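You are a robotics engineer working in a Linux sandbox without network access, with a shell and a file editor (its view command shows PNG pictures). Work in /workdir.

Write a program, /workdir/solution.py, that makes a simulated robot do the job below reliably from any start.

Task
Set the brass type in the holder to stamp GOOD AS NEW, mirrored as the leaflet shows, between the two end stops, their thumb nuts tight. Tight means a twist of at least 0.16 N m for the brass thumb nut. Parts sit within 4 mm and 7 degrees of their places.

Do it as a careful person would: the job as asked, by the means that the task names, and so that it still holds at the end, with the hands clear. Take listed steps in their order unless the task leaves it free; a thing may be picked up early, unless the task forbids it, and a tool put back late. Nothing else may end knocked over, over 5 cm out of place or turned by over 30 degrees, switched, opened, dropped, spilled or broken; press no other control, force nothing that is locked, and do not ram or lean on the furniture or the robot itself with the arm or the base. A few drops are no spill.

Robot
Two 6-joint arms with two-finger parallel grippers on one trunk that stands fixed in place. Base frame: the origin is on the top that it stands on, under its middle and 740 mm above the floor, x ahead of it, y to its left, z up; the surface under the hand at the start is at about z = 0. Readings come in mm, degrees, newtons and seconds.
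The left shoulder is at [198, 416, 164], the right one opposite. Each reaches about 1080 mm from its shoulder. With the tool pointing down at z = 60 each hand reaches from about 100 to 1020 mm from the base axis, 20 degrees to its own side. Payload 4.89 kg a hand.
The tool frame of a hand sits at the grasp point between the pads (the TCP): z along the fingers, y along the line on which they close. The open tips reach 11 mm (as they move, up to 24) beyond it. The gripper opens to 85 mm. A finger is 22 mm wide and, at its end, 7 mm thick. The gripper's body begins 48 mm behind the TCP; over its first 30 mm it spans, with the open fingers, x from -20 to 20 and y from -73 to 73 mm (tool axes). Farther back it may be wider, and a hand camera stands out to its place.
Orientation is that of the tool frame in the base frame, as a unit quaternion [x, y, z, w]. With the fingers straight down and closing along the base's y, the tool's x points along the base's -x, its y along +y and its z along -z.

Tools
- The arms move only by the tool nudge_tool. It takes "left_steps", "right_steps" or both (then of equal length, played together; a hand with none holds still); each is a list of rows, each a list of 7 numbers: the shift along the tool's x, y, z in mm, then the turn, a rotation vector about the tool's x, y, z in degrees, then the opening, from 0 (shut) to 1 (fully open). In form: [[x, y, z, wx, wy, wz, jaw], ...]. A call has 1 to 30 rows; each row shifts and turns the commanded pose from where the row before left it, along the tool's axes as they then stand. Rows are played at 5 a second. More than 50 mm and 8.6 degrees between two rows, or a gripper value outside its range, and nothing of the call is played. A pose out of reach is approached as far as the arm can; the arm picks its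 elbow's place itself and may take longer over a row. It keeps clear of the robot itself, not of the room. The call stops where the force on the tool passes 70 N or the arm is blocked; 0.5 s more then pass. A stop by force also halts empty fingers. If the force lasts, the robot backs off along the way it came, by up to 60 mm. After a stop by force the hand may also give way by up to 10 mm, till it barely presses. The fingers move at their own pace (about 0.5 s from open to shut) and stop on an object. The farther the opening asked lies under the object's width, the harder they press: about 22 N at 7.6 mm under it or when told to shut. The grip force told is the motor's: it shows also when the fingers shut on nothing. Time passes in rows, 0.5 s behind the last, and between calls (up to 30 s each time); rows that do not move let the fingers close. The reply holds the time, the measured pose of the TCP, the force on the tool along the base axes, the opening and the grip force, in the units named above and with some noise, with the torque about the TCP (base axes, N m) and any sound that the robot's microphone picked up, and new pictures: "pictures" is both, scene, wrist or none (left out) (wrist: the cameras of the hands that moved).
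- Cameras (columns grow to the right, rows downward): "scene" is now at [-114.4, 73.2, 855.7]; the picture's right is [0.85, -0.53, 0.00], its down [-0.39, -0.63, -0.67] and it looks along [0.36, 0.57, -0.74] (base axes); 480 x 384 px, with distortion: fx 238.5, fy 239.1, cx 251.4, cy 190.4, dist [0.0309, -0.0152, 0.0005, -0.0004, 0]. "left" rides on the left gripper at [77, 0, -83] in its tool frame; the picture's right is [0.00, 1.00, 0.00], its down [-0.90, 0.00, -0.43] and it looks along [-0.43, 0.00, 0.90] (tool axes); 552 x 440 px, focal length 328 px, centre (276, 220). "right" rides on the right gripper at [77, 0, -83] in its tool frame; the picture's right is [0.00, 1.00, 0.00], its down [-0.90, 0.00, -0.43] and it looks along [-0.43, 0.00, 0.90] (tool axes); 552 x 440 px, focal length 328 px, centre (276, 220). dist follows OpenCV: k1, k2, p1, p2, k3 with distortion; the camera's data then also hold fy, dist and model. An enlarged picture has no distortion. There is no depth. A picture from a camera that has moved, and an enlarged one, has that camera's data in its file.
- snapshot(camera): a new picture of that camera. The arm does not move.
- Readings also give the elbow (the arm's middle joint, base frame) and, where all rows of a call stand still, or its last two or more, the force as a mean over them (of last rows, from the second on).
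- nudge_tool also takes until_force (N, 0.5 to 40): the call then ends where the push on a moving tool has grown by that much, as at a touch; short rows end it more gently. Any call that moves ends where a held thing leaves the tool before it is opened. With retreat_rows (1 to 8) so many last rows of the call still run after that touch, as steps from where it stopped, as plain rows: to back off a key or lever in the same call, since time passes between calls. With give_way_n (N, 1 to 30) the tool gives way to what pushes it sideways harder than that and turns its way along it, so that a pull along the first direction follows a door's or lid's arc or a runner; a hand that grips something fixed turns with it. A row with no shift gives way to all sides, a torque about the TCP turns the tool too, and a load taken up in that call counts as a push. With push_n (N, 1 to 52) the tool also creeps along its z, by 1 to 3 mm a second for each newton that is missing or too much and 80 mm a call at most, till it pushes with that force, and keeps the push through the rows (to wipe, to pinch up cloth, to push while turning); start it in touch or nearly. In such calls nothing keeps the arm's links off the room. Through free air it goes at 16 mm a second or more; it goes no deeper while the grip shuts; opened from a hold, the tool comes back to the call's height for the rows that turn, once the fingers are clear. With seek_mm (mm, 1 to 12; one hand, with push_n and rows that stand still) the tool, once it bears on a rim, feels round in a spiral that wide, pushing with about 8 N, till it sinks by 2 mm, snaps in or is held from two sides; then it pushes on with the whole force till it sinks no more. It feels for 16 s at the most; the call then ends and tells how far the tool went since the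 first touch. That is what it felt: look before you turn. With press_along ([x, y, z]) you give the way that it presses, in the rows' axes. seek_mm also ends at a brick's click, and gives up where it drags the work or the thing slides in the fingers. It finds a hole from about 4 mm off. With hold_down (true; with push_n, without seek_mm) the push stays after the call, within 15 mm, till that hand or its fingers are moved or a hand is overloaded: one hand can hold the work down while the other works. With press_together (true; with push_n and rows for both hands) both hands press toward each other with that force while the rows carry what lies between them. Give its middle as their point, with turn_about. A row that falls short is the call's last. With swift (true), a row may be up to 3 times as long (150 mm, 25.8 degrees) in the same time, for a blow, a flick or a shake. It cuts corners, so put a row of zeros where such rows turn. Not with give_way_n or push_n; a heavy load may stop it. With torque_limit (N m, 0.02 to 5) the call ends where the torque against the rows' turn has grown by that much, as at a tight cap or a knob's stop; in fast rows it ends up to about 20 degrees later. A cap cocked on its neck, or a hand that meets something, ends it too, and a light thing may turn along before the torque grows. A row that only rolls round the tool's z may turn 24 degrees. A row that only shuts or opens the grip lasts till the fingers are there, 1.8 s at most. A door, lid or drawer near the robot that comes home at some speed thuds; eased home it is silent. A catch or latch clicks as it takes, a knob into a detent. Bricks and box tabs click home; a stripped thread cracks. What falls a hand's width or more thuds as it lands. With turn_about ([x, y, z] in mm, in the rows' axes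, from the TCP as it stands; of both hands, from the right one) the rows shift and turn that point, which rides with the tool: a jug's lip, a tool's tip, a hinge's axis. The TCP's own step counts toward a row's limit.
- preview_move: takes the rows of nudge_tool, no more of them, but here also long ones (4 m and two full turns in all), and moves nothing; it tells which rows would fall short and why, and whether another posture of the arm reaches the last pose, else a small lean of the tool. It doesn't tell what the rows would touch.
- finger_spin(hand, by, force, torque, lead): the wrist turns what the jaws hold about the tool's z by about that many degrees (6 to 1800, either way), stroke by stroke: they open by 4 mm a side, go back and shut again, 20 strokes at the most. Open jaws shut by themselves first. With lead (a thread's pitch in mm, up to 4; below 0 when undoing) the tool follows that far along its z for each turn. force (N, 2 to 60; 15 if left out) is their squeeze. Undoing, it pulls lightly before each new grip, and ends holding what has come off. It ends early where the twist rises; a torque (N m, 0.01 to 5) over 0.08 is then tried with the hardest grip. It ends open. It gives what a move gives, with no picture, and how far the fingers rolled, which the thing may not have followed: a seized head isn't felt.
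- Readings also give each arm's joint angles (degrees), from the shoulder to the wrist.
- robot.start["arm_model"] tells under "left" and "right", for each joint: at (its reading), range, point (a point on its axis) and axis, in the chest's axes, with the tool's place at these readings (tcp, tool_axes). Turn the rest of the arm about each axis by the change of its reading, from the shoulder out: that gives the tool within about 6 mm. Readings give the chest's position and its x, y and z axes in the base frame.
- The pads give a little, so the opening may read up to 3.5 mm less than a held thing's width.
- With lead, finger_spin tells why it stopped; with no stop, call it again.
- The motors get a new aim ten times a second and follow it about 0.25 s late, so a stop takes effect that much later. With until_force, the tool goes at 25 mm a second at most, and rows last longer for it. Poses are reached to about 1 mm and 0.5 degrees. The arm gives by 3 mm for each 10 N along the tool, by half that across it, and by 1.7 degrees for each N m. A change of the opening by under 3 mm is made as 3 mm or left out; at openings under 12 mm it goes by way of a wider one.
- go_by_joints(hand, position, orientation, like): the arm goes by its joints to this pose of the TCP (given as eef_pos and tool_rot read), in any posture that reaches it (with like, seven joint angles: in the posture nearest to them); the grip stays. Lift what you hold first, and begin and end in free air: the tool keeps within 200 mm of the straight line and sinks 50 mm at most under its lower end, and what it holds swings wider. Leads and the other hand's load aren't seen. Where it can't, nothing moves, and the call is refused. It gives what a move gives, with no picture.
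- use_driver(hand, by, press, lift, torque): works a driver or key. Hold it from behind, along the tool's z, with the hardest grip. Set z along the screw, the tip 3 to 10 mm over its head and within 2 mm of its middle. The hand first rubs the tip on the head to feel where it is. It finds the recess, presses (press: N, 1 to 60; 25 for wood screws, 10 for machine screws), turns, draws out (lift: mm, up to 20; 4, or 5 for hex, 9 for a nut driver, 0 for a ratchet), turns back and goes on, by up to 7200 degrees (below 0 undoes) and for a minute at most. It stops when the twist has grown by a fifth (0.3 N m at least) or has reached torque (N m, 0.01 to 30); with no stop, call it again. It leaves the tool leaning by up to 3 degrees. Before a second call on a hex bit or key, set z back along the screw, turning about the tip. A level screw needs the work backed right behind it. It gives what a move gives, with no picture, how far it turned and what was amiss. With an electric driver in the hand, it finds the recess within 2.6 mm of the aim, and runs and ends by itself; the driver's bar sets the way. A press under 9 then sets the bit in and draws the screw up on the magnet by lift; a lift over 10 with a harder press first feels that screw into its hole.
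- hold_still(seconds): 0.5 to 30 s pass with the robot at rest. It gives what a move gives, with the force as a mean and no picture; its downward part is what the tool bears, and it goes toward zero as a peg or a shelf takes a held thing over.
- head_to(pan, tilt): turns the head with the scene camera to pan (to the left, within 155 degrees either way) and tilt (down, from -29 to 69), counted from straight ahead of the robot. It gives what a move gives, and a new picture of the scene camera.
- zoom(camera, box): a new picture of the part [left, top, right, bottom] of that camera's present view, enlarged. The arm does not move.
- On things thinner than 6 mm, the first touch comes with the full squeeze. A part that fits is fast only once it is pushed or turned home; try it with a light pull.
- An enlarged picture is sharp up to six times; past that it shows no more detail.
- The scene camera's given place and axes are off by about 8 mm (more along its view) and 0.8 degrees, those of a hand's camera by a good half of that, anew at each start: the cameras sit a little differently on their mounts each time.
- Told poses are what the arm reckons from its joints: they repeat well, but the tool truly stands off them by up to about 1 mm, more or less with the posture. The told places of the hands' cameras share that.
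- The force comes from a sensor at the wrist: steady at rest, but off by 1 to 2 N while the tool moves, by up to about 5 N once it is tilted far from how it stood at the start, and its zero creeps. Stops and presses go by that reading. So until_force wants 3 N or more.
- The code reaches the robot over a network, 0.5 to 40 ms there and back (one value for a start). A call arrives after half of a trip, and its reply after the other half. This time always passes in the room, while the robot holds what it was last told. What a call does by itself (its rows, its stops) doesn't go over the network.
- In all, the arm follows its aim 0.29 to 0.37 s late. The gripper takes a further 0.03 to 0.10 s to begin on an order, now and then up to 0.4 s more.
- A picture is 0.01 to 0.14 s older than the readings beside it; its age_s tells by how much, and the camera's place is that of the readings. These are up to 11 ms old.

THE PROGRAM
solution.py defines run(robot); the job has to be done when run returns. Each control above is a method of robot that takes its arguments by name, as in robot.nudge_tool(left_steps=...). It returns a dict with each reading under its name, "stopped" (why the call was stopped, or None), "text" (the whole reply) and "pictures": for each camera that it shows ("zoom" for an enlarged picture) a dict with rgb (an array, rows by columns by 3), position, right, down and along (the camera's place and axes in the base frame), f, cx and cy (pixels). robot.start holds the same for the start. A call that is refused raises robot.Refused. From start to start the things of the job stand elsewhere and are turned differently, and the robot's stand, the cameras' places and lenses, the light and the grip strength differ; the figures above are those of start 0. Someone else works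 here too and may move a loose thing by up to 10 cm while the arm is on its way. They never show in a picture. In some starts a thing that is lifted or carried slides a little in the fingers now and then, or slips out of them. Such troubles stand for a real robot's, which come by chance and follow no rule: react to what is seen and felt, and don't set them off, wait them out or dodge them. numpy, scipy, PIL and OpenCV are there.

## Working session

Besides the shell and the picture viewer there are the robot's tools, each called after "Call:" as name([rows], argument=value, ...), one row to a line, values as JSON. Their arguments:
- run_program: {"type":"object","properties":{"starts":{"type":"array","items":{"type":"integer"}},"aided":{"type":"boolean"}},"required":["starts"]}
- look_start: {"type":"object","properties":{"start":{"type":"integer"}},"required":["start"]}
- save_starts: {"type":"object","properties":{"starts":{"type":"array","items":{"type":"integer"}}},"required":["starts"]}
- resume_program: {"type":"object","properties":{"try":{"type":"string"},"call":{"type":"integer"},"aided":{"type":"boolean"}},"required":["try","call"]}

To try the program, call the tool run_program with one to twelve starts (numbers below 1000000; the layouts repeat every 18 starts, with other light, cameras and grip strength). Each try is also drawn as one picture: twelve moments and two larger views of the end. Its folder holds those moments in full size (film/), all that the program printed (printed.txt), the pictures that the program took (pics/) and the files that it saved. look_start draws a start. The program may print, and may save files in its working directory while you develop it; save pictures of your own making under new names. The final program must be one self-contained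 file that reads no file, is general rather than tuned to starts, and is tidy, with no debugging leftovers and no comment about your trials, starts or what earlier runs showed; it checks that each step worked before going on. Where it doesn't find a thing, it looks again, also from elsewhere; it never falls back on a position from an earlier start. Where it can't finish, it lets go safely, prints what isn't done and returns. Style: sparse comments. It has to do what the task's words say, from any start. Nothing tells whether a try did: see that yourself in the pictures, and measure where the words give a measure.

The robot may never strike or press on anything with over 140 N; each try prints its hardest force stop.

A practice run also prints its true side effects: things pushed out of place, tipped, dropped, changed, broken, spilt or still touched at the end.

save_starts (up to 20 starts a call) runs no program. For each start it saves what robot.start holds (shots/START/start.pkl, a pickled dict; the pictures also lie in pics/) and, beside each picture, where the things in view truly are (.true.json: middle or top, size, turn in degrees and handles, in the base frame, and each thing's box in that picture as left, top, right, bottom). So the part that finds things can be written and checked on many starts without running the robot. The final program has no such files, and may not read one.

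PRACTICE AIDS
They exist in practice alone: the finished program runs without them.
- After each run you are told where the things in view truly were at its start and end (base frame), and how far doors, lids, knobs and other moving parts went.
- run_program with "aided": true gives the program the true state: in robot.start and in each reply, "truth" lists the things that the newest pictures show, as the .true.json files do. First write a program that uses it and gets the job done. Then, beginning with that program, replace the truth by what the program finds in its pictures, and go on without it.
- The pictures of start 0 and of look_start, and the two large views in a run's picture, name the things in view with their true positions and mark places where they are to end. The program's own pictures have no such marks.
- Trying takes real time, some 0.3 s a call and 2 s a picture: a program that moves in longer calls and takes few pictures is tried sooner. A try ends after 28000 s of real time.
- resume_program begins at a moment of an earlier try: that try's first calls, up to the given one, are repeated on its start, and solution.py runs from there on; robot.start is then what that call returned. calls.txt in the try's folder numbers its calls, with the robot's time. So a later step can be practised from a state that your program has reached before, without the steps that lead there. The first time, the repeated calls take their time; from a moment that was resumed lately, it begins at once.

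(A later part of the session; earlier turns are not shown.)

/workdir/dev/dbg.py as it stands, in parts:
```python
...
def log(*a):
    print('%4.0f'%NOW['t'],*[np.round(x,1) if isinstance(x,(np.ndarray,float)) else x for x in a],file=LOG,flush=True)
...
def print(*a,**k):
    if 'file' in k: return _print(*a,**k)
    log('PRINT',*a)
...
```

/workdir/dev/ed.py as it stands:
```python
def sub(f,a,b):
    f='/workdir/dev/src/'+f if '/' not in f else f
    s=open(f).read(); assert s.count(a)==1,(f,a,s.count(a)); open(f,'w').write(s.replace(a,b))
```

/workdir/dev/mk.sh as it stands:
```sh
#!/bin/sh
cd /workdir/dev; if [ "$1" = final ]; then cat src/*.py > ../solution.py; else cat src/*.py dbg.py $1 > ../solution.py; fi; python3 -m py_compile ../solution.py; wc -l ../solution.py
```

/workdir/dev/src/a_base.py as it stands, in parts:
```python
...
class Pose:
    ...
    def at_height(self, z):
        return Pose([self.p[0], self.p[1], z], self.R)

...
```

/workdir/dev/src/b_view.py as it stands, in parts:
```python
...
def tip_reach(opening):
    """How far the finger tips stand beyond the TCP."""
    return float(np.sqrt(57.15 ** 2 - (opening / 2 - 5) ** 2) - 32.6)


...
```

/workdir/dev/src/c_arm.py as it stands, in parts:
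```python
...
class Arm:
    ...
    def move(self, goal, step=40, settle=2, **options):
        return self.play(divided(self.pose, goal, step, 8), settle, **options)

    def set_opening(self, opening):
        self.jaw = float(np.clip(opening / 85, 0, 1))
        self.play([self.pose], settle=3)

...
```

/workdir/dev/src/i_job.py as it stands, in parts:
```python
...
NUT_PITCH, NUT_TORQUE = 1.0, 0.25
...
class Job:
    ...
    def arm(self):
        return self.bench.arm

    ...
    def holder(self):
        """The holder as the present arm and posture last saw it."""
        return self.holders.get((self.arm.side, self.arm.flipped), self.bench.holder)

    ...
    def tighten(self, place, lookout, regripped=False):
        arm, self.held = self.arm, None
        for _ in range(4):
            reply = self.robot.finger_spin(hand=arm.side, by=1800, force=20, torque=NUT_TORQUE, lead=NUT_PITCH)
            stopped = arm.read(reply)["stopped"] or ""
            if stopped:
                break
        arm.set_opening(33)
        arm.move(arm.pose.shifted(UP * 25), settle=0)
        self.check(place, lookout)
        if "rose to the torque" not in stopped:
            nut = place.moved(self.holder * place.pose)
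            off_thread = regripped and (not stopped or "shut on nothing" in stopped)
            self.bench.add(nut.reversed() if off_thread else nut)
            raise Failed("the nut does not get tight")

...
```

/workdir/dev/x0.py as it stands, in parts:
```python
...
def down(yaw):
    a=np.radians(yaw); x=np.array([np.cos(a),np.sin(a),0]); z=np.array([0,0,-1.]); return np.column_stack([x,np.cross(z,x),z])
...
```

```bash
cd /workdir; grep -n "finger_spin" runs/042_start163/calls.txt runs/040_start14[5-7]/calls.txt | cut -c1-260; grep -n -i "spin" runs/040_start14[5-7]/log.txt | cut -c1-260 | head -30; cat dev/src/a_base.py; cat dev/src/c_arm.py; cat dev/dbg.py
```

```text
runs/042_start163/calls.txt:124:124 189.8 s finger_spin
runs/042_start163/calls.txt:125:125 267.2 s finger_spin
runs/042_start163/calls.txt:602:602 881.0 s finger_spin
runs/042_start163/calls.txt:603:603 940.5 s finger_spin
runs/042_start163/calls.txt:604:604 959.4 s finger_spin
runs/042_start163/calls.txt:621:621 992.0 s finger_spin
runs/040_start145/calls.txt:124:124 194.2 s finger_spin
runs/040_start145/calls.txt:125:125 255.2 s finger_spin
runs/040_start145/calls.txt:126:126 277.8 s finger_spin
runs/040_start145/calls.txt:518:518 828.3 s finger_spin
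runs/040_start145/calls.txt:519:519 890.5 s finger_spin
runs/040_start145/calls.txt:520:520 914.3 s finger_spin
runs/040_start146/calls.txt:325:325 450.1 s finger_spin
runs/040_start146/calls.txt:326:326 527.6 s finger_spin
runs/040_start146/calls.txt:717:717 1050.1 s finger_spin
runs/040_start146/calls.txt:718:718 1109.7 s finger_spin
runs/040_start146/calls.txt:719:719 1142.1 s finger_spin
runs/040_start147/calls.txt:126:126 191.4 s finger_spin
runs/040_start147/calls.txt:127:127 251.4 s finger_spin
runs/040_start147/calls.txt:128:128 334.6 s finger_spin
runs/040_start147/calls.txt:129:129 375.8 s finger_spin
runs/040_start147/calls.txt:496:496 856.4 s finger_spin
runs/040_start147/calls.txt:497:497 916.8 s finger_spin
runs/040_start147/calls.txt:498:498 978.0 s finger_spin
runs/040_start147/calls.txt:499:499 1017.6 s finger_spin
"""Sets mirrored brass type in the holder, between two end stops held by thumb nuts."""
import itertools
from functools import cached_property, lru_cache

import cv2
import numpy as np
from scipy import ndimage
from scipy.spatial.transform import Rotation

UP = np.array([0.0, 0.0, 1.0])


def vec(*values):
    return np.array(values, float)


def norm(v):
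    return float(np.linalg.norm(v))


def wrap(angle, period=360):
    return (angle + period / 2) % period - period / 2


def turn(rotvec):
    return cv2.Rodrigues(np.radians(np.asarray(rotvec, float)))[0]


def rz(angle):
    return turn([0, 0, angle])


def heading(v):
    return float(np.degrees(np.arctan2(v[1], v[0])))


def angle_between(a, b):
    return float(np.degrees(np.arccos(np.clip(np.dot(a, b) / norm(a) / norm(b), -1, 1))))


class Pose:
    def __init__(self, p=(0, 0, 0), R=None):
        self.p = np.array(p, float)
        self.R = np.eye(3) if R is None else np.array(R, float)

    def __call__(self, points):
        return np.asarray(points, float) @ self.R.T + self.p

    def __mul__(self, other):
        return Pose(self(other.p), self.R @ other.R)

    def inv(self):
        return Pose(-self.R.T @ self.p, self.R.T)

    def shifted(self, by):
        return Pose(self.p + by, self.R)

    def at_height(self, z):
        return Pose([self.p[0], self.p[1], z], self.R)

    @property
    def yaw(self):
        return heading(self.R[:, 1]) - 90


def tool_axes(yaw, tilt=0.0):
    """Fingers down, camera side towards yaw; a positive tilt lifts the camera side."""
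    return rz(yaw) @ np.diag([1.0, -1.0, -1.0]) @ turn([0, tilt, 0])


def yaw_tilt(R):
    yaw = heading(R[:, 1]) + 90
    level = tool_axes(yaw).T @ R
    return yaw, float(np.degrees(np.arctan2(level[0, 2], level[2, 2])))


class Failed(Exception):
    """A step did not work."""


# ---------------------------------------------------------------- arms

CARRY_Z, HIGH_Z = 92, 370
FOCAL = 327.5


class Arm:
    def __init__(self, robot, side):
        self.robot, self.side = robot, side
        self.outward = 1 if side == "left" else -1
        model = robot.start["arm_model"][side]
        chest = Pose(robot.start["chest position"], np.array(robot.start["chest axes"]).T)
        used = [i for i, (low, high) in enumerate(model["range"]) if high > low]
        self.used = used
        self.q_model = np.array(model["at"])[used]
        self.limits = np.array(model["range"])[used]
        self.axes = np.array(model["axis"])[used] @ chest.R.T
        self.pivots = chest(model["point"])[used]
        self.base = self.pivots[0, :2]
        self.read(robot.start)
        self.tool_model = self.pose
        self.jaw = min(self.width / 85, 1.0)
        self.mount_error = np.zeros(6)
        self.white = np.ones(3, np.float32)
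        self.calibrated = self.parked = False

    def read(self, reply):
        side = self.side
        self.pose = Pose(reply[side + "_eef_pos"], Rotation.from_quat(reply[side + "_tool_rot"]).as_matrix())
        self.width, self.time = float(reply[side + "_grip_width"]), reply["t"]
        self.q = np.array(reply[side + "_joint angles"], float)[self.used]
        return reply

    @property
    def flipped(self):
        return bool(self.q[4] < 0)

    def forward(self, q):
        pose, axes, pivots = Pose(), [], []
        for axis, pivot, angle in zip(self.axes, self.pivots, q - self.q_model):
            axes.append(pose.R @ axis)
            pivots.append(pose(pivot))
            R = turn(axis * angle)
            pose = pose * Pose(pivot - R @ pivot, R)
        return pose * self.tool_model, np.array(axes), np.array(pivots)

    def bearing(self, p):
        """The direction of the arm's plane when the upright tool is over p."""
        d = p[:2] - self.base
        return heading(d) + self.outward * np.degrees(np.arcsin(min(134 / norm(d), 0.95)))

    def joints(self, goal, flipped=False):
        """The joint angles for goal, or None when it is out of the arm's range."""
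        q = vec(-self.outward * self.bearing(goal.p), 10, 110, -60 if flipped else 120, -90 if flipped else 90, 0)
        q[5] = wrap(self.outward * (yaw_tilt(goal.R)[0] - 180) + q[0] + 180 * flipped)
        for _ in range(25):
            pose, axes, pivots = self.forward(q)
            miss = np.r_[goal.p - pose.p, 200 * cv2.Rodrigues(goal.R @ pose.R.T)[0].ravel()]
            if norm(miss) < 0.5:
                q[5] = wrap(q[5])
                inside = (q > self.limits[:, 0] + 3).all() and (q < self.limits[:, 1] - 3).all()
                return q if inside and q[2] > 14 and (q[4] < 0) == flipped else None
            J = np.vstack([np.cross(axes, pose.p - pivots).T, 200 * axes.T])
            step = np.degrees(np.linalg.solve(J.T @ J + 25 * np.eye(6), J.T @ miss))
            q = q + step * min(1, 25 / abs(step).max())
        return None

    def rows(self, poses):
        last, rows = self.pose, []
        for pose in poses:
            step = last.inv() * pose
            rows.append([*step.p.tolist(), *np.degrees(cv2.Rodrigues(step.R)[0].ravel()).tolist(), float(self.jaw)])
            last = pose
        return rows

    def play(self, poses, settle=2, **options):
        """Moves through the poses, one to a row. Returns why it stopped, or None."""
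        poses = list(poses) + [poses[-1]] * settle
        while poses:
            rows = self.rows(divided(self.pose, poses[0], 49, 8.5)[:-1] + poses)
            poses = poses[30 - (len(rows) - len(poses)):]
            stopped = self.read(self.robot.nudge_tool(**{self.side + "_steps": rows[:30]}, **options))["stopped"]
            if stopped:
                return stopped
        return None

    def move(self, goal, step=40, settle=2, **options):
        return self.play(divided(self.pose, goal, step, 8), settle, **options)

    def set_opening(self, opening):
        self.jaw = float(np.clip(opening / 85, 0, 1))
        self.play([self.pose], settle=3)

    def rest(self):
        self.read(self.robot.hold_still(seconds=0.5))

    def line(self, a, b, via):
        """Points from a to b, by way of the given ones or else round the bases and the mast."""
        s = np.linspace(0, 1, 60)
        if len(via):
            corners = np.vstack([a, via, b])[:, :2]
            length = np.r_[0, np.cumsum(np.linalg.norm(np.diff(corners, axis=0), axis=1) + 1e-6)]
            x, y = (np.interp(s, length / length[-1], c) for c in corners.T)
            return np.column_stack([x, y, a[2] + s * (b[2] - a[2])])
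        for bulge in range(0, 200, 20):
            line = a + np.outer(s, b - a) + np.outer(np.sin(np.pi * s), [bulge, 0, 0])
            if all(np.linalg.norm(line[:, :2] - c, axis=1).min() > min(r, norm(a[:2] - c), norm(b[:2] - c)) - 1
                   for c, r in ((self.base, 260), (vec(0, 0), 210), (self.base * [1, -1], 220))):
                break
        return line

    def route(self, start, goal, roll, via):
        """Poses from start to goal, turning the way round that the wrist's roll asks for."""
        a, b = start.p, goal.p
        (yaw0, tilt0), (yaw1, tilt1) = yaw_tilt(start.R), yaw_tilt(goal.R)
        twist = wrap(yaw1 - self.bearing(b) - yaw0 + self.bearing(a))
        twist += 360 * round((self.outward * roll - twist) / 360)
        poses = [Pose(p, tool_axes(yaw0 - self.bearing(a) + self.bearing(p) + twist * k, tilt0 + (tilt1 - tilt0) * k))
                 for p, k in zip(self.line(a, b, via), np.linspace(0, 1, 60))]
        return thinned(poses)

    def path(self, goal, level=CARRY_Z, via=(), start=None):
        """Up to the level, across and down to goal. None when goal is out of range."""
        q0 = self.q if start is None else self.joints(start, self.flipped)
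        q1 = self.joints(goal, self.flipped)
        if q0 is None or q1 is None:
            return None
        start = start or self.pose
        a, b = start.at_height(max(start.p[2], level)), goal.at_height(max(goal.p[2], level))
        poses = divided(start, a, 40, 8) if a.p[2] > start.p[2] + 1 else []
        poses += self.route(a, b, q1[5] - q0[5], via)
        return poses + (divided(b, goal, 40, 8) if b.p[2] > goal.p[2] + 1 else [])

    def allows(self, poses):
        """Asks the robot whether it can go through these poses, with the fingers as they stand."""
        keep = np.unique(np.linspace(0, len(poses) - 1, 30).round().astype(int))
        rows = self.rows([poses[i] for i in keep])
        try:
            return "fall short" not in self.robot.preview_move(**{self.side + "_steps": rows})["text"]
        except self.robot.Refused:
            return False

    def find_path(self, goal, then=(), level=CARRY_Z, via=()):
        wide = [(self.pose.p + goal.p) / 2 + [80, 0, 0]]
        ways = [via, (), wide] if len(via) else [(), wide]
        for height, way in itertools.product(sorted({level, CARRY_Z}, reverse=True), ways):
            poses = self.path(goal, height, way)
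            if poses is None or self.allows(poses + list(then)):
                return poses
        return None

    def travel(self, goal, level=CARRY_Z, via=()):
        poses = self.find_path(goal, level=level, via=via)
        if poses is None and norm(self.from_base()) < 250:
            self.rise(CARRY_Z)
            self.move(self.pose.shifted(self.from_base() * (260 / norm(self.from_base()) - 1)))
            poses = self.find_path(goal, level=level, via=via)
        if poses is None:
            raise Failed(f"the {self.side} arm finds no way to {goal.p.round()}")
        self.follow(poses)

    def arrives(self, poses):
        stopped = self.play(poses)
        if not stopped and 1.5 < norm(self.pose.p - poses[-1].p) < 25:
            stopped = self.move(poses[-1])
        return not stopped and norm(self.pose.p - poses[-1].p) < 4

    def follow(self, poses):
        if not self.arrives(poses):
            raise Failed(f"the {self.side} arm fell short of {poses[-1].p.round()}")

    def from_base(self):
        """The level way from the nearer arm's base to the tool."""
        return min((vec(*(self.pose.p[:2] - self.base * [1, s]), 0) for s in (1, -1)), key=norm)

    def rise(self, z):
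        """Straight up or, where the robot refuses that close to itself, at a slant."""
        for slant in (0, 6, 20, 40):
            if self.pose.p[2] < z - 2:
                self.move(self.pose.at_height(z).shifted(self.from_base() * slant / norm(self.from_base())))

    def swing(self):
        """An arc round the left base, from the bench to behind the robot."""
        return [Pose([*(self.base + (rz(a) @ [450, 0, 0])[:2]), 400], tool_axes(a + 160)) for a in range(45, 151, 5)]

    def park(self):
        self.set_wrist(False)
        if self.side == "left":
            self.travel(self.swing()[0], HIGH_Z)
            self.follow(self.swing()[1:])
        else:
            self.travel(Pose([420, -330, 400], tool_axes(180)), HIGH_Z)
        self.parked = True

    def unpark(self):
        if self.parked and self.side == "left":
            self.follow(self.swing()[-2::-1])
        self.parked = False

    def set_wrist(self, flipped):
        """The flipped wrist lets the left hand work close to its own base."""
        if flipped == self.flipped:
            return
        point = vec(*self.base, 0) + [270, 180, 130]
        there = Pose(point, tool_axes(self.bearing(point) + 270))
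        self.travel(there)
        like = np.insert(self.joints(there, flipped), 2, 0)
        self.read(self.robot.go_by_joints(hand=self.side, position=there.p.tolist(), like=like.tolist(),
                                          orientation=Rotation.from_matrix(there.R).as_quat().tolist()))
        if flipped != self.flipped:
            raise Failed("the wrist did not turn over")

    def snap(self):
        return View(self.robot.snapshot(camera=self.side)["pictures"][self.side], self)

    def zoom(self, uv, times):
        half = vec(WIDTH, HEIGHT) / times / 2
        centre = np.clip(uv, half, vec(WIDTH, HEIGHT) - half)
        box = [int(round(v)) for v in (*(centre - half), *(centre + half))]
        return View(self.robot.zoom(camera=self.side, box=box)["pictures"]["zoom"], self)

    def zoom_on(self, point, span):
        """An enlarged picture about span millimetres high, round the point."""
        q = (self.pose * MOUNT * small_move(self.mount_error)).inv()(point)
        uv = vec(WIDTH, HEIGHT) / 2 + FOCAL * q[:2] / max(q[2], 1)
        return self.zoom(uv, float(np.clip(HEIGHT * q[2] / FOCAL / span, 1.02, 5)))


def divided(start, goal, step, turn_step):
    rotvec = np.degrees(cv2.Rodrigues(start.R.T @ goal.R)[0].ravel())
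    n = int(max(1, np.ceil(norm(goal.p - start.p) / step), np.ceil(norm(rotvec) / turn_step)))
    return [Pose(start.p + (goal.p - start.p) * k / n, start.R @ turn(rotvec * k / n)) for k in range(1, n + 1)]


def thinned(poses):
    """As few of the poses as the limits of a row allow."""
    kept = [poses[0]]
    for pose, following in zip(poses[1:], poses[2:]):
        step = kept[-1].inv() * following
        if norm(step.p) > 47 or np.degrees(norm(cv2.Rodrigues(step.R)[0])) > 8.3:
            kept += divided(kept[-1], pose, 47, 8.3)
    return kept[1:] + divided(kept[-1], poses[-1], 47, 8.3)


def looking_at(point, yaw, distance, tilt=0.0, slant=15.0):
    """The tool's pose that has the point at that distance from the camera, slant degrees off the tool's z."""
    ray = vec(-np.sin(np.radians(slant)), 0, np.cos(np.radians(slant)))
    R = tool_axes(yaw, tilt)
    return Pose(point - R @ (MOUNT.p + distance * ray), R)


import pickle, time, traceback, sys
LIMIT=3000; VIEWS=[]; LOG=open('log.txt','w'); NOW={'t':0,'step':''}
def log(*a):
    print('%4.0f'%NOW['t'],*[np.round(x,1) if isinstance(x,(np.ndarray,float)) else x for x in a],file=LOG,flush=True)
def desc(p): return '%s(%.1f,%.1f,%.1f|%.0f h%.0f s%.2f)'%(p.kind,*p.pose.p,p.pose.yaw,p.height,p.score) if p else 'None'
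def pdesc(p): return '(%.1f,%.1f,%.1f|%.0f,%.1f)'%(*p.p,*yaw_tilt(p.R))
_vi=View.__init__
def vi(self,picture,arm):
    _vi(self,picture,arm); f=sys._getframe(1); names=[]
    while f: names.append(f.f_code.co_name); f=f.f_back
    tag=next((n for n in names if n in('calibrate','measure_holder','find_holder','look_over','look_at','take','put_down','aim','check','look_round','inspect')),names[2])
    self.n=len(VIEWS)
    VIEWS.append(dict(jpg=cv2.imencode('.png',self.raw)[1],position=self.told.p,right=self.told.R[:,0],down=self.told.R[:,1],along=self.told.R[:,2],f=self.f,cx=self.centre[0]+.5,cy=self.centre[1]+.5,side=arm.side,w=self.opening,tag=tag,mount=arm.mount_error.copy(),white=arm.white.copy(),step=NOW['step'],t=NOW['t'],truth=NOW.get('truth')))
View.__init__=vi
_read=Arm.read
def read(self,reply):
    if reply['t']>LIMIT: raise KeyboardInterrupt('sim time')
    NOW['t']=reply['t']; self.force=np.array(reply[self.side+'_contact_force'],float)
    if reply.get('stopped') and 'as much as was asked' not in reply['stopped']: log('STOP',reply['stopped'][:200])
    for k in reply:
        if 'sound' in k and reply[k]: log('SOUND',reply[k])
    return _read(self,reply)
Arm.read=read
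def hook(owner,name,after):
    f=owner[name] if isinstance(owner,dict) else getattr(owner,name)
    def g(*a,**k):
        try: r=f(*a,**k)
        except Failed as e:
            if not getattr(e,'told',0): log('FAILED',name,e); e.told=1
            raise
        after(r,*a,**k); return r
    if isinstance(owner,dict): owner[name]=g
    else: setattr(owner,name,g)
def pd(p): return (p.kind,p.pose.p.copy(),p.pose.R.copy(),p.score)
def tagview(v,**k): VIEWS[v.n].update(k)
hook(globals(),'fit_mount',lambda r,v:log('mount',v[0].arm.side,np.round(r[0],2).tolist(),round(r[1],2)))
hook(globals(),'find_parts',lambda r,v,h,*a:tagview(v,found=[pd(p) for p in r],holder=(h.p,h.R),expected=[pd(p) for p in a[0]] if a else []))
hook(Bench,'measure_holder',lambda r,s:log('holder',r,s.holder.p,s.holder.yaw))
hook(Bench,'survey',lambda r,s,w,st: log('survey',*[desc(p)+'%d'%len(p.eyes) for p in s.parts]))
hook(Arm,'park',lambda r,s:log('parked',s.side))
hook(Planner,'bar',lambda r,s,a,p:log('bar',a.side,pdesc(p)))
hook(Planner,'plan',lambda r,s,*a:log('plan',r[0].arm.side,'F'*r[0].flipped,pdesc(r[0].grip.pick),r[0].grip.opening,'->',pdesc(r[0].drop),'' if r[0].final else 'DETOUR'))
hook(Job,'look_at',lambda r,s,p:log('look v%d'%(len(VIEWS)-1),desc(p),'->',desc(r)))
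hook(Job,'take',lambda r,s,p:(log('took v%d'%(len(VIEWS)-1),s.grip_width,s.held.pose.p,'s%.2f'%NOW['fit'].score,NOW['x'][:3]),VIEWS[-1].update(found=[pd(NOW['fit'])])))
hook(Job,'lower',lambda r,s,t,h:log('lower',r,s.arm.pose.p-t.p,s.arm.force))
hook(Job,'release',lambda r,s:log('released',pdesc(s.arm.pose)))
hook(Job,'refit_holder',lambda r,s,v,h:(log('holder v%d'%v.n,s.holder.p,round(s.holder.yaw,2),'share %.2f'%NOW['share'],NOW['x']),tagview(v,holder=(s.holder.p,s.holder.R))))
hook(Job,'refit_held',lambda r,s,v:(log('held',s.held.pose.p,'s%.2f'%r.score,NOW['x']),tagview(v,found=[pd(r)])))
hook(Job,'seated',lambda r,s,p,v:((r or VIEWS[v.n]['tag']=='check') and log('check v%d'%v.n,r,desc(NOW['fit']),NOW['x']),tagview(v,found=VIEWS[v.n].get('found',[])+[pd(NOW['fit'])],holder=(s.holder.p,s.holder.R))))
hook(globals(),'locate',lambda r,vs,k,p,h,o,f:(log('locate v%d-%d'%(vs[0].n,vs[-1].n),p,desc(r),'tilt %.0f'%np.degrees(np.arccos(np.clip(r.pose.R[2,2],-1,1)))),[tagview(v,found=VIEWS[v.n].get('found') or [pd(r)],holder=(h.p,h.R),p=p,others=[pd(q) for q in o]) for v in vs]))
hook(Bench,'search',lambda r,s,k,n:log('search',k,n,'->',desc(r)))
hook(Job,'seek',lambda r,s:log('seek',s.arm.pose.p))
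hook(globals(),'fit_edges',lambda r,*a:NOW.update(share=r[1],x=r[0]))
hook(Part,'fitted',lambda r,*a,**k:NOW.update(fit=r))
hook(Arm,'move',lambda r,s,g,*a,**k:(g.p[2]<85 and 'M' in FLAGS) and log('   move',np.round(s.pose.p-g.p,1).tolist(),round(g.p[2],1),bool(r),s.force))
FLAGS=''
SLIP=0.0
_rows=Arm.rows
RNG=np.random.default_rng(5)
def rows(self,poses):
    r=_rows(self,poses); job=NOW.get('job')
    if SLIP and job and job.held and sys._getframe(1).f_code.co_name=='play':
        for i,(row,p) in enumerate(zip(r,poses)):
            if p.p[2]>80 and RNG.random()<SLIP*(norm(row[:3])+3)/100:
                for q in r[i:i+2]: q[6]=0.5
                del r[i+2:]; r+=[[0,0,0,0,0,0,0]]*5; log('FORCED DROP',p.p); break
    return r
Arm.rows=rows
_do=Job.do_step
def do(self,place):
    NOW['job']=self; NOW['step']='%d%s'%(self.steps.index(place),place.kind); log('== step',NOW['step']); return _do(self,place)
Job.do_step=do
_print=print
def print(*a,**k):
    if 'file' in k: return _print(*a,**k)
    log('PRINT',*a)
_run=run
def run(robot):
    t=time.time()
    try: _run(robot)
    except BaseException: _print(traceback.format_exc()[-100:]); log(traceback.format_exc())
    finally: pickle.dump(VIEWS,open('views.pkl','wb')); log('end real',time.time()-t,len(VIEWS))
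```

```bash
cd /workdir/dev; grep -n "TIP\|^def leaflet_steps" -A0 src/*.py | head -20; sed -n 1,120p src/g_plan.py
```

```text
src/g_plan.py:6:TIP_HEIGHTS = {"stop": 5.8, "nut": 2.6}
--
src/g_plan.py:11:def leaflet_steps():
--
src/g_plan.py:129:        tips = vec(0, 0, TIP_HEIGHTS.get(part.kind, RIM_Z) - part.size[2] / 2)


# ---------------------------------------------------------------- planning

LINE = ["G", "O", "O", "D", "space", "A", "S", "space", "N", "E", "W"]
TIP_HEIGHTS = {"stop": 5.8, "nut": 2.6}
RIM_Z, MOST_TILT = 12.0, 55.0
LEAFLET_X, LEAFLET_LEAN = 165, 0.7


def leaflet_steps():
    """Each part with its place in the holder, in the leaflet's order."""
    def end(s):
        return [Part("stop", Pose([0, s * (STUD_Y + HOLE_Y), FLOOR_Z + 5.5], rz(90 + 90 * s))),
                Part("nut", Pose([0, s * STUD_Y, FLOOR_Z + 16.5]))]

    line, y = [], 0.4 - LINE_END
    for kind in LINE:
        _, width, height = SIZES[kind]
        line.append(Part(kind, Pose([0, y + width / 2, FLOOR_Z + height / 2])))
        y += width + 0.15
    return end(-1) + line + end(1)


def tool_at(tips, R, width):
    return Pose(tips - R[:, 2] * tip_reach(width), R)


def room(tool, opening, points):
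    """The least distance between the gripper and the points."""
    points = tool.inv()(points)
    points = points[np.linalg.norm(points + [0, 0, 80], axis=1) < 150]
    return min(float(box.distance(points).min(initial=50)) for box in gripper_boxes(opening))


def lowest(tool, opening):
    return min(tool(box.corners())[:, 2].min() for box in finger_boxes(opening))


def clears_leaflet(holder, tool, width):
    """The leaflet leans back from a line behind the holder."""
    inverse = holder.inv()
    corners = inverse(tool(np.vstack([box.corners() for box in gripper_boxes(width + 10)])))
    return (corners @ [1, 0, -LEAFLET_LEAN]).max() < max(LEAFLET_X, inverse(tool([0, 0, 24]))[0] + 24)


def above(pose):
    return pose.at_height(max(pose.p[2] + 20, CARRY_Z))


class Grip:
    """One way to take a part: the tool's pose, the part's width between the pads, and the opening to come with."""

    def __init__(self, part, pick, width, opening):
        self.part, self.pick, self.width, self.opening = part, pick, width, opening

    @property
    def held(self):
        return self.part.moved(self.pick.inv() * self.part.pose)


class Plan:
    """A grip, the hand for it, and where it puts the part: in its place (final) or on the bench."""

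    def __init__(self, hand, grip, drop, final):
        (self.arm, self.flipped), self.grip, self.drop, self.final = hand, grip, drop, final


def standing_tilts(held):
    """Tilts of the tool from which the held part settles on a face, each after the quarter turns it then lacks."""
    options = []
    for up in np.vstack([held.pose.R.T, -held.pose.R.T]):
        tilt = float(np.degrees(np.arctan2(up[0], -up[2])))
        topples = 40 if held.kind == "nut" and abs(up @ held.pose.R[:, 2]) > 0.5 else 12
        if abs(up[1]) < 0.5 and -32 < tilt < MOST_TILT + topples:
            options.append((held.moved(Pose(R=tool_axes(0, tilt) @ held.pose.R)).turns_to_go, min(tilt, MOST_TILT)))
    return sorted(options, key=lambda option: (option[0], abs(option[1]))) or [(3, 0.0)]


def looking_down_on(spot, yaw):
    return Pose(spot * [1, 1, 0] + rz(yaw) @ [-30, 0, CARRY_Z + 5], tool_axes(yaw))


class Planner:
    def __init__(self, bench):
        self.bench = bench
        self.barred = []

    def hands(self):
        """The arms and postures, the present one first."""
        right, left = self.bench.arms
        hands = [(right, False), (left, False), (left, True)]
        return sorted(hands, key=lambda hand: hand != (self.bench.arm, self.bench.arm.flipped))

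    def bar(self, arm, pose):
        self.barred.append(((arm, arm.flipped), pose))

    def reaches(self, hand, pose):
        if any(h == hand and norm(p.p - pose.p) < 12 and np.trace(p.R.T @ pose.R) > 2.95 for h, p in self.barred):
            return False
        arm, flipped = hand
        nearest = 190 if flipped else np.interp(pose.p[2], [25, 50, 100], [245, 221, 190])
        if not nearest < norm(pose([0, 0, -200])[:2] - arm.base) < 980:
            return False
        q = arm.joints(pose, flipped)
        if q is None or arm.joints(above(pose), flipped) is None:
            return False
        wrist = self.bench.holder.inv()([*arm.forward(q)[2][3:5], pose([0, 0, -242])])
        return wrist[:, 2].min() > 150 and (wrist @ [1, 0, -LEAFLET_LEAN]).max() < LEAFLET_X - 85

    def grip(self, part, pick, width, points):
        """The grip, if the fingers get round the part."""
        if clears_leaflet(self.bench.holder, pick, width) and room(pick, width, points) > 0.5:
            for side in (6, 4.5, 3):
                if all(room(pick.shifted(UP * z), width + 2 * side, points) > side / 2 for z in (0, 10)):
                    return Grip(part, pick, width, width + 2 * side)
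        return None

    def cost(self, plan):
        pick, now = plan.grip.pick, plan.arm.pose
```

```bash
cd /workdir/dev; sed -n 120,240p src/g_plan.py; cat src/h_bench.py
```

```text
        pick, now = plan.grip.pick, plan.arm.pose
        yaw = yaw_tilt(pick.R)[0]
        there = norm(now.p[:2] - pick.p[:2]) < 25 and abs(wrap(yaw_tilt(now.R)[0] - yaw)) < 16
        wrist = max(abs(plan.arm.joints(p, plan.flipped)[5]) for p in (pick, plan.drop))
        return -200 * there - 15 * (plan.grip.opening - plan.grip.width) + wrist / 2 + abs(wrap(yaw - 180)) / 3

    def direct(self, part, place, hand):
        """Plans that take the part straight to its place."""
        width, points = part.size[0], self.bench.obstacles(part)
        tips = vec(0, 0, TIP_HEIGHTS.get(part.kind, RIM_Z) - part.size[2] / 2)
        if part.kind in LINE:
            tips[1] = 12.5 - part.size[1] / 2
        plans = []
        for pose, yaw in itertools.product(part.twins(), (270,) if part.kind == "nut" else (270, 90)):
            if pose.R[2, 2] < LEVEL:
                continue
            pose = Pose([*pose.p[:2], part.ground + part.size[2] / 2], rz(pose.yaw))
            tool = tool_at(tips, tool_axes(yaw), width)
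            grip = self.reaches(hand, pose * tool) and self.grip(part.moved(pose), pose * tool, width, points)
            goals = [self.bench.holder * place.pose * Pose(R=rz(a)) * tool
                     for a in ((0, 180, -90, 90) if part.kind == "nut" else (0,))]
            drop = grip and next((goal for goal in goals if self.reaches(hand, goal)), None)
            if drop:
                plans.append(Plan(hand, grip, drop, True))
        return sorted(plans, key=self.cost)

    def ways_to_grip(self, part):
        """Tool axes and widths for any attitude of the part, those that bring it nearest to upright first."""
        ways = []
        for pose in part.twins()[:6] if part.kind == "nut" else [part.pose]:
            for across, s, tilt in itertools.product(range(3), (1, -1), (0, -25, 20, 35)):
                closing = s * pose.R[:, across]
                if abs(closing[2]) < 0.62:
                    lean = -np.degrees(np.arcsin(closing[2]))
                    R = tool_axes(heading(closing) + 90) @ turn([lean, 0, 0]) @ turn([0, tilt, 0])
                    turns, end_tilt = standing_tilts(part.moved(Pose(R=R.T @ pose.R)))[0]
                    rank = 100 * turns + abs(tilt) + 60 * abs(closing[2]) + 30 * (part.size[across] > 30)
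                    ways.append((rank, part.moved(pose), R, part.size[across], end_tilt, turns))
        return sorted(ways, key=lambda way: way[0])

    def grip_with(self, part, R, width, end_tilt, points, areas):
        """The fullest grip with these tool axes that keeps the fingers off the ground, here and at the drop."""
        skin = part.box.skin(2)
        if part.kind == "nut":
            skin = skin[np.linalg.norm(part.pose.inv()(skin)[:, :2], axis=1) < part.size[0] / 2 + 1.5]
        face = (skin - part.pose.p) @ R
        face = face[face[:, 1] > width / 2 - 0.6]
        cell = 200 / len(face) if part.kind == "nut" else 4
        centred = tool_at(part.pose.p, R, width)
        end = Pose(R=tool_axes(0, end_tilt) @ R.T) * Pose(-part.pose.p)
        low = lowest(centred, width + 12)
        spare = lowest(end * centred, width) - end(part.pose(part.hull()))[:, 2].min()
        floor, options = part.ground + (5 if part.ground == BOARD_Z else 1.5), []
        for x, z in grid(np.arange(-12, 12.1), np.arange(-6, 9.1)):
            shift = R @ [x, 0, z]
            area = cell * ((abs(face[:, 0] - x) < 11) & (face[:, 2] < z)).sum()
            clear = low + shift[2] > floor and spare + end.R[2] @ shift > 1.5
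            if clear and areas[0] < area <= areas[1]:
                options.append((min(area, 200) + 60 * (low + shift[2] > RIM_Z + 0.5) - abs(x), centred.shifted(shift)))
        near = points[part.box.distance(points) < 25]
        options.sort(key=lambda option: -option[0])
        picks = (pick for _, pick in options if room(pick, width + 6, near) > 1.5)
        return next(filter(None, (self.grip(part, pick, width, points) for pick in itertools.islice(picks, 12))), None)

    def grips(self, part, hand, most_turns):
        """Grips with much of the pads on the part come first."""
        points, ways = self.bench.obstacles(part), self.ways_to_grip(part)
        for turns, areas in itertools.product(range(most_turns + 1), ((90, np.inf), (55, 90))):
            for _, twin, R, width, end_tilt, _ in (way for way in ways if way[-1] == turns):
                if self.reaches(hand, tool_at(part.pose.p, R, width)):
                    grip = self.grip_with(twin, R, width, end_tilt, points, areas)
                    if grip and self.reaches(hand, grip.pick):
                        yield grip

    def detours(self, part, place, hand):
        """Plans that stand the part on a free spot of the bench, turned over if it needs that."""
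        for grip in itertools.islice(self.grips(part, hand, max(part.turns_to_go - 1, 0) + part.fallen), 5):
            drop = self.useful_drop(hand, grip.held, place)
            if drop:
                yield Plan(hand, grip, drop, False)

    def drops(self, hand, held, tilt):
        """Poses of the tool that stand the held part on a free spot, each with the part as it then stands."""
        for spot in self.bench.free_spots():
            points = self.bench.obstacles(held.moved(Pose(spot)))
            for yaw in (270, 90, 180, 225, 135, 315, 45, 0):
                tool = Pose(R=tool_axes(yaw, tilt))
                part = held.moved(tool * held.pose)
                shift = spot + UP * part.height / 2 - part.pose.p
                tool = tool.shifted(shift)
                if (self.reaches(hand, tool) and self.reaches(hand, looking_down_on(spot, yaw))
                        and clears_leaflet(self.bench.holder, tool, 25) and room(tool, 40, points) > 8):
                    yield tool, part.moved(part.pose.shifted(shift)).settled()

    def useful_drop(self, hand, held, place):
        """The first of the drops from which the part can go on towards its place, or None."""
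        for tool, part in itertools.islice(self.drops(hand, held, standing_tilts(held)[0][1]), 48):
            for other in self.hands():
                if part.upright:
                    onward = self.direct(part, place, other)
                else:
                    onward = next(self.grips(part, other, part.turns_to_go - 1), None)
                if onward:
                    return tool
        return None

    def plain_drop(self, hand, held):
        tilt = min((tilt for _, tilt in standing_tilts(held)), key=abs)
        return next((tool for tool, _ in self.drops(hand, held, tilt)), None)

    def plan(self, parts, place):
        """The best plan for one of the parts, and that part."""
        for way, hand, part in itertools.product((self.direct, self.detours), self.hands(), parts):
            for plan in way(part, place, hand):
                return plan, part
        raise Failed(f"no hand gets at the {place.kind} at {parts[0].pose.p.round()}")


# ---------------------------------------------------------------- what is known of the bench


STATIONS = [(-30, 0), (-30, -250), (110, -250), (110, 0), (110, 250), (-30, 250)]
FAR_STATIONS = [(40, 420), (40, 125), (40, -125), (40, -420), (-130, -150), (-130, 150)]
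SPOTS = np.array(sorted(grid(np.r_[-130:-79:25, -60:61:30, 80:156:25], np.r_[-400:401:25], [0]),
                        key=lambda spot: norm(spot - [40, 0, 0])))
DISC = np.vstack([Edges().circle([0, 0, 0], r, r).points for r in (6, 12, 18, 24, 30)])


def overhead(x, y, z=400):
    return looking_at(vec(x, y, 0), 180, z, tilt=20, slant=20)


class Bench:
    def __init__(self, robot):
        self.arms = [Arm(robot, side) for side in ("right", "left")]
        self.holder = None
        self.parts, self.placed, self.rejected = [], [], []
        self.empty = np.zeros(len(SPOTS), bool)

    def use(self, arm, flipped=False):
        """Puts the other arm out of the way and makes this one ready."""
        for other in self.arms:
            if other is not arm and not other.parked:
                other.park()
        self.arm = arm
        fresh = arm.parked
        arm.unpark()
        if fresh and self.holder:
            x, y, _ = self.holder.p
            arm.travel(overhead(max(x, 320), min(y, 250) if arm.side == "right" else max(y, 200)), HIGH_Z)
            if not arm.calibrated:
                calibrate(arm)
        arm.set_wrist(flipped)

    def arms_in_turn(self):
        return sorted(self.arms, key=lambda arm: arm is not self.arm)

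    def look_from(self, pose, arms=None):
        """Takes whichever arm can reach the pose there. Says whether one could."""
        for arm in arms or self.arms_in_turn():
            if arm.joints(pose) is not None:
                self.use(arm)
                if arm.width < 80:
                    arm.set_opening(85)
                path = arm.find_path(pose, level=pose.p[2])
                if path and arm.arrives(path):
                    return True
        return False

    def find_holder(self):
        for x, y in itertools.product((290, 380), (150, 550, 350, -150, 800)):
            if self.look_from(overhead(x, y, 450)):
                if not self.arm.calibrated:
                    calibrate(self.arm)
                    self.look_from(overhead(x, y, 450))
                self.holder = spot_holder(self.arm.snap())
                if self.holder and self.measure_holder():
                    return
        raise Failed("the holder was not found")

    def measure_holder(self):
        self.holder = self.holder.at_height(0)
        if not self.look_from(overhead(*self.holder([30, 0, 0])[:2], 330)):
            return False
        self.holder = spot_holder(self.arm.snap()) or self.holder
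        sights = []
        for s in (-1, 1):
            view = self.arm.zoom_on(self.holder([0, s * 100, 20]), 130)
            edges = in_sight(view, holder_edges(), self.holder, holder_boxes(self.holder))
            sights.append((view, edges, lambda x: (adjusted(self.holder, x), None)))
        x, share = fit_edges(sights, np.zeros(4), [4, 4, 3, 1], (2, 1.5, 1, 0.7))
        self.holder = adjusted(self.holder, x).at_height(0)
        return share > 0.45

    def set_parts(self):
        return [place.moved(self.holder * place.pose) for place in self.placed]

    def on_holder(self, point, margin=0):
        x, y, _ = self.holder.inv()(point)
        return bool(abs(x) < 36 + margin and abs(y) < HOLDER_END + margin)

    def notice(self, view, expected=()):
        """Takes the loose parts in the picture into the list, and strikes those that have gone."""
        self.chart(view)
        settled = self.set_parts() + [p for p in self.parts if p.fallen]
        expected = [*expected, *(p for p in self.parts if not p.fallen and p.clear)]
        found = [p for p in find_parts(view, self.holder, expected) if abs(self.holder.inv()(p.pose.p)[0]) < 320
                 and view.inside(p.pose.p, margin=12) and all(apart(p, q) > 11 for q in settled)]
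        eye = view.camera().p
        for old in [p for p in self.parts if not p.fallen]:
            new = min(found, key=lambda p: apart(p, old), default=None)
            if new and apart(new, old) < 12:
                same = new.kind == old.kind and apart(new, old) < 5
                if same:
                    new.eyes = old.eyes
                if new.score < old.score - 0.15:
                    found.remove(new)
                    if same:
                        old.seen_from(eye)
                else:
                    self.parts.remove(old)
            elif view.shows(old.box.corners(6)).all():
                old.score -= 0.35
                if old.score < 0.3:
                    self.parts.remove(old)
        for new in found:
            new.seen_from(eye)
        self.parts += found
        return found

    def add(self, part):
        """Takes in a part of which there is no doubt."""
        part.eyes, part.score = [UP, -UP], 1.0
        part.fallen = not part.upright or part.ground > 0
        self.parts = [p for p in self.parts if apart(p, part) > 12] + [part]
        return part

    def candidates(self, kind):
        """The parts of that kind, the likeliest first."""
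        sure = [p for p in self.parts if p.kind == kind and (p.fallen or self.plausible(p))]
        return sorted(sure, key=lambda p: -min(p.score, 0.75) - 0.3 * min(len(p.eyes), 2) - p.fallen)

    def plausible(self, part):
        """The leaflet, the holder and other work on the bench have shapes that can pass for parts in one view."""
        x, y, z = self.holder.inv()(part.pose.p)
        if part.score < 0.7 and any(p.kind == part.kind and apart(p, part) < 15 for p in self.rejected):
            return False
        if self.on_holder(part.pose.p):
            return part.sure and part.kind != "stop" and abs(x) > 22 and z < FLOOR_Z
        return part.sure or (x < 150 and abs(y) < 400)

    def look_over(self, station):
        views = []
        if self.look_from(overhead(*self.holder([*station, 0])[:2])):
            views = [self.arm.zoom(uv, 1.75) for uv in itertools.product((158, 394), (126, 270))]
        for view in views:
            self.notice(view)
        return views

    def survey(self, wanted, stations):
        for station in stations:
            if all(sum(p.sure for p in self.candidates(kind)) >= wanted.count(kind) for kind in wanted):
                return
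            self.look_over(station)

    def look_round(self, point):
        """Pictures of the point from all sides."""
        views, poses = [], [Pose(point * [1, 1, 0] + rz(yaw) @ [40, 0, max(point[2], 25) + 85], tool_axes(yaw))
                            for yaw in (270, 180, 90, 0, 225, 135, 315, 45)]
        for arm, enough in zip(self.arms_in_turn(), (4, 3)):
            for pose in [pose for pose in poses if clears_leaflet(self.holder, pose, 75)]:
                if len(views) < enough and self.look_from(pose, [arm]):
                    views.append(arm.zoom_on(point, 110))
                    poses.remove(pose)
        return views

    def identify(self, views, kind, point):
        """The part of that kind near the point, or None if there is none or another kind fits better."""
        if len(views) < 2:
            return None
        others = [p for p in self.parts if 18 < norm(p.pose.p - point) < 90 and len(p.eyes) > 1] + self.set_parts()
        found = [p for view in views[:2] for p in find_parts(view, self.holder)]
        part = locate(views, kind, point, self.holder, others, found)
        if part.score < dict(space=0.55, nut=0.55, stop=0.3).get(kind, 0.38):
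            return None
        point = part.pose.p
        found = [p for p in found if norm(p.pose.p - point) < 10]
        rivals = [p for p in found if p.face_up and p.kind != kind]
        if kind != "stop":
            rivals += [locate(views, k, point, self.holder, others, found) for k in ("space", "nut") if k != kind]
        beaten = any(p.score > max(0.6, part.score) and norm(p.pose.p - point) < 10 for p in rivals)
        return None if beaten else part

    def search(self, kind, near):
        """Finds a part that has fallen or gone missing, first round the place where it last was."""
        known, tried = [p for p in self.parts if len(p.eyes) > 1] + self.set_parts(), []
        x, y, _ = self.holder.inv()(near)
        for stations in ([(np.clip(x, -80, 110), y + side) for side in (-50, 50)], STATIONS, FAR_STATIONS):
            spots = [view.on_plane(uv.mean(0), 35 if self.on_holder(view.on_plane(uv.mean(0), 35)) else 14)
                     for station in stations for view in self.look_over(station)
                     for uv, kinds in patches(view) if (kind == "stop") == ("stop" in kinds)]
            new = [p for p in self.parts if p.kind == kind and (p.score > 0.55 or p.face_up)
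                   and all(apart(p, q) > 10 for q in known)]
            plain = [p for p in new if p.upright and p.sure and not self.on_holder(p.pose.p, 12)]
            if plain:
                return self.add(max(plain, key=lambda p: p.score))
            spots = [s for s in spots if sum(norm(s - t) < 12 for t in spots) > 1 and self.holder.inv()(s)[0] < 220]
            spots.sort(key=lambda s: norm(s - near) + 250 * any(p.box.distance(s) < 7 for p in known))
            guess = [vec(*near[:2], 35)] * self.on_holder(near, 20)
            spots = [p.pose.p for p in new] + spots[:1] + guess + spots[1:]
            for _ in range(4):
                spot = next((s for s in spots if all(norm(s - t) > 22 for t in tried)), None)
                if spot is not None:
                    tried.append(spot)
                    part = self.identify(self.look_round(spot), kind, spot)
                    if part and all(norm(part.pose.p - p.pose.p) > 8 for p in self.set_parts()):
                        return self.add(part)
        return None

    def obstacles(self, part):
        """Points on everything round that part which the gripper has to keep off."""
        others = [p for p in self.parts if p is not part and 11 < apart(p, part) < 280] + self.set_parts()
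        points = [p.box.skin(3) for p in others] + [self.holder(holder_skin())]
        for base in [arm.base for arm in self.arms] + [vec(0, 0)]:
            points += [Edges().circle([*base, z], 84, 40).points for z in range(0, 241, 15)]
        return np.vstack(points)

    def lane(self, start, goal):
        """Points that lead beside the holder, so that nothing is carried along above it."""
        a, b = self.holder.inv()([start, goal])
        x = 62 * np.sign(b[0] if abs(b[0]) > 40 else a[0] + 0.01)
        via = []
        if abs(a[1]) > 160 and a[0] / x < 1:
            via.append([x, np.clip(a[1], -175, 175), 0])
        if abs(b[0]) <= 40:
            via.append([x, b[1], 0])
        return self.holder(via) if via else ()

    def chart(self, view):
        """Notes at which spots the picture shows nothing but the bench."""
        discs = self.holder(SPOTS[:, None] + DISC)
        shown = view.shows(discs).all(1)
        light, yellow = (sample(view.blurred(c, 2), view.project(discs[shown])) for c in ("light", "yellow"))
        self.empty[shown] = (light.min(1) > 4.45) & (abs(yellow).max(1) < 0.17)

    def bare(self, spot):
        return self.empty[np.linalg.norm(self.holder(SPOTS) - spot, axis=1).argmin()]

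    def free_spots(self):
        for spot in self.holder(SPOTS[self.empty]):
            crowded = any(norm(p.pose.p[:2] - spot[:2]) < 38 + p.size.max() / 2 for p in self.parts)
            if not crowded and not self.on_holder(spot, 42):
                yield spot
```

```bash
cd /workdir/dev; grep -n -A4 "^def tip_reach" src/*.py; cp -r src src_bak_045; python3 - <<'E'
from ed import sub
sub('i_job.py','''        arm, self.held = self.arm, None
        for _ in range(4):
            reply = self.robot.finger_spin(hand=arm.side, by=1800, force=20, torque=NUT_TORQUE, lead=NUT_PITCH)
''','''        """Spins the nut down. The hand follows the thread, but keeps its fingertips off the end stop."""
        arm, self.held = self.arm, None
        lowest_start = self.holder(place.pose.p)[2] + tip_reach(place.size[0]) - 0.5
        for _ in range(6):
            if arm.pose.p[2] < lowest_start - 0.7:
                arm.set_opening(33)
                arm.move(arm.pose.at_height(lowest_start))
            reply = self.robot.finger_spin(hand=arm.side, by=900, force=20, torque=NUT_TORQUE, lead=NUT_PITCH)
''')
E
cat > x12.py <<'E'
_tighten=Job.tighten
def tighten(self,*a,**k):
    f=self.robot.finger_spin
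    def spin(**kw):
        z=self.arm.pose.p.copy(); r=f(**kw); s=self.arm.side
        log('spin',z,'->',r[s+'_eef_pos'],[l for l in r['text'].splitlines() if 'roll' in l or 'stroke' in l],r['stopped']); return r
    class R:
        def __getattr__(s,n): return spin if n=='finger_spin' else getattr(robot,n)
    robot=self.robot; self.robot=R()
    try: return _tighten(self,*a,**k)
    finally: self.robot=robot
Job.tighten=tighten
E
./mk.sh x12.py; awk 'length>120' src/*.py; python3 -c "
from lib import *
print(tip_reach(23.3), FLOOR_Z+16.5, SIZES['nut'])"
```

```text
src/b_view.py:149:def tip_reach(opening):
src/b_view.py-150-    """How far the finger tips stand beyond the TCP."""
src/b_view.py-151-    return float(np.sqrt(57.15 ** 2 - (opening / 2 - 5) ** 2) - 32.6)
src/b_view.py-152-
src/b_view.py-153-
2245 ../solution.py
24.161782917734357 38.5 [23.3 23.3 11. ]
```

```bash
cd /workdir/dev; python3 - <<'E'
from ed import sub
sub('i_job.py','''tip_reach(place.size[0]) - 0.5
        for _ in range(6):''','''tip_reach(place.size[0])
        for _ in range(7):''')
sub('i_job.py','by=900','by=750')
E
./mk.sh x12.py
```

```text
2245 ../solution.py
```

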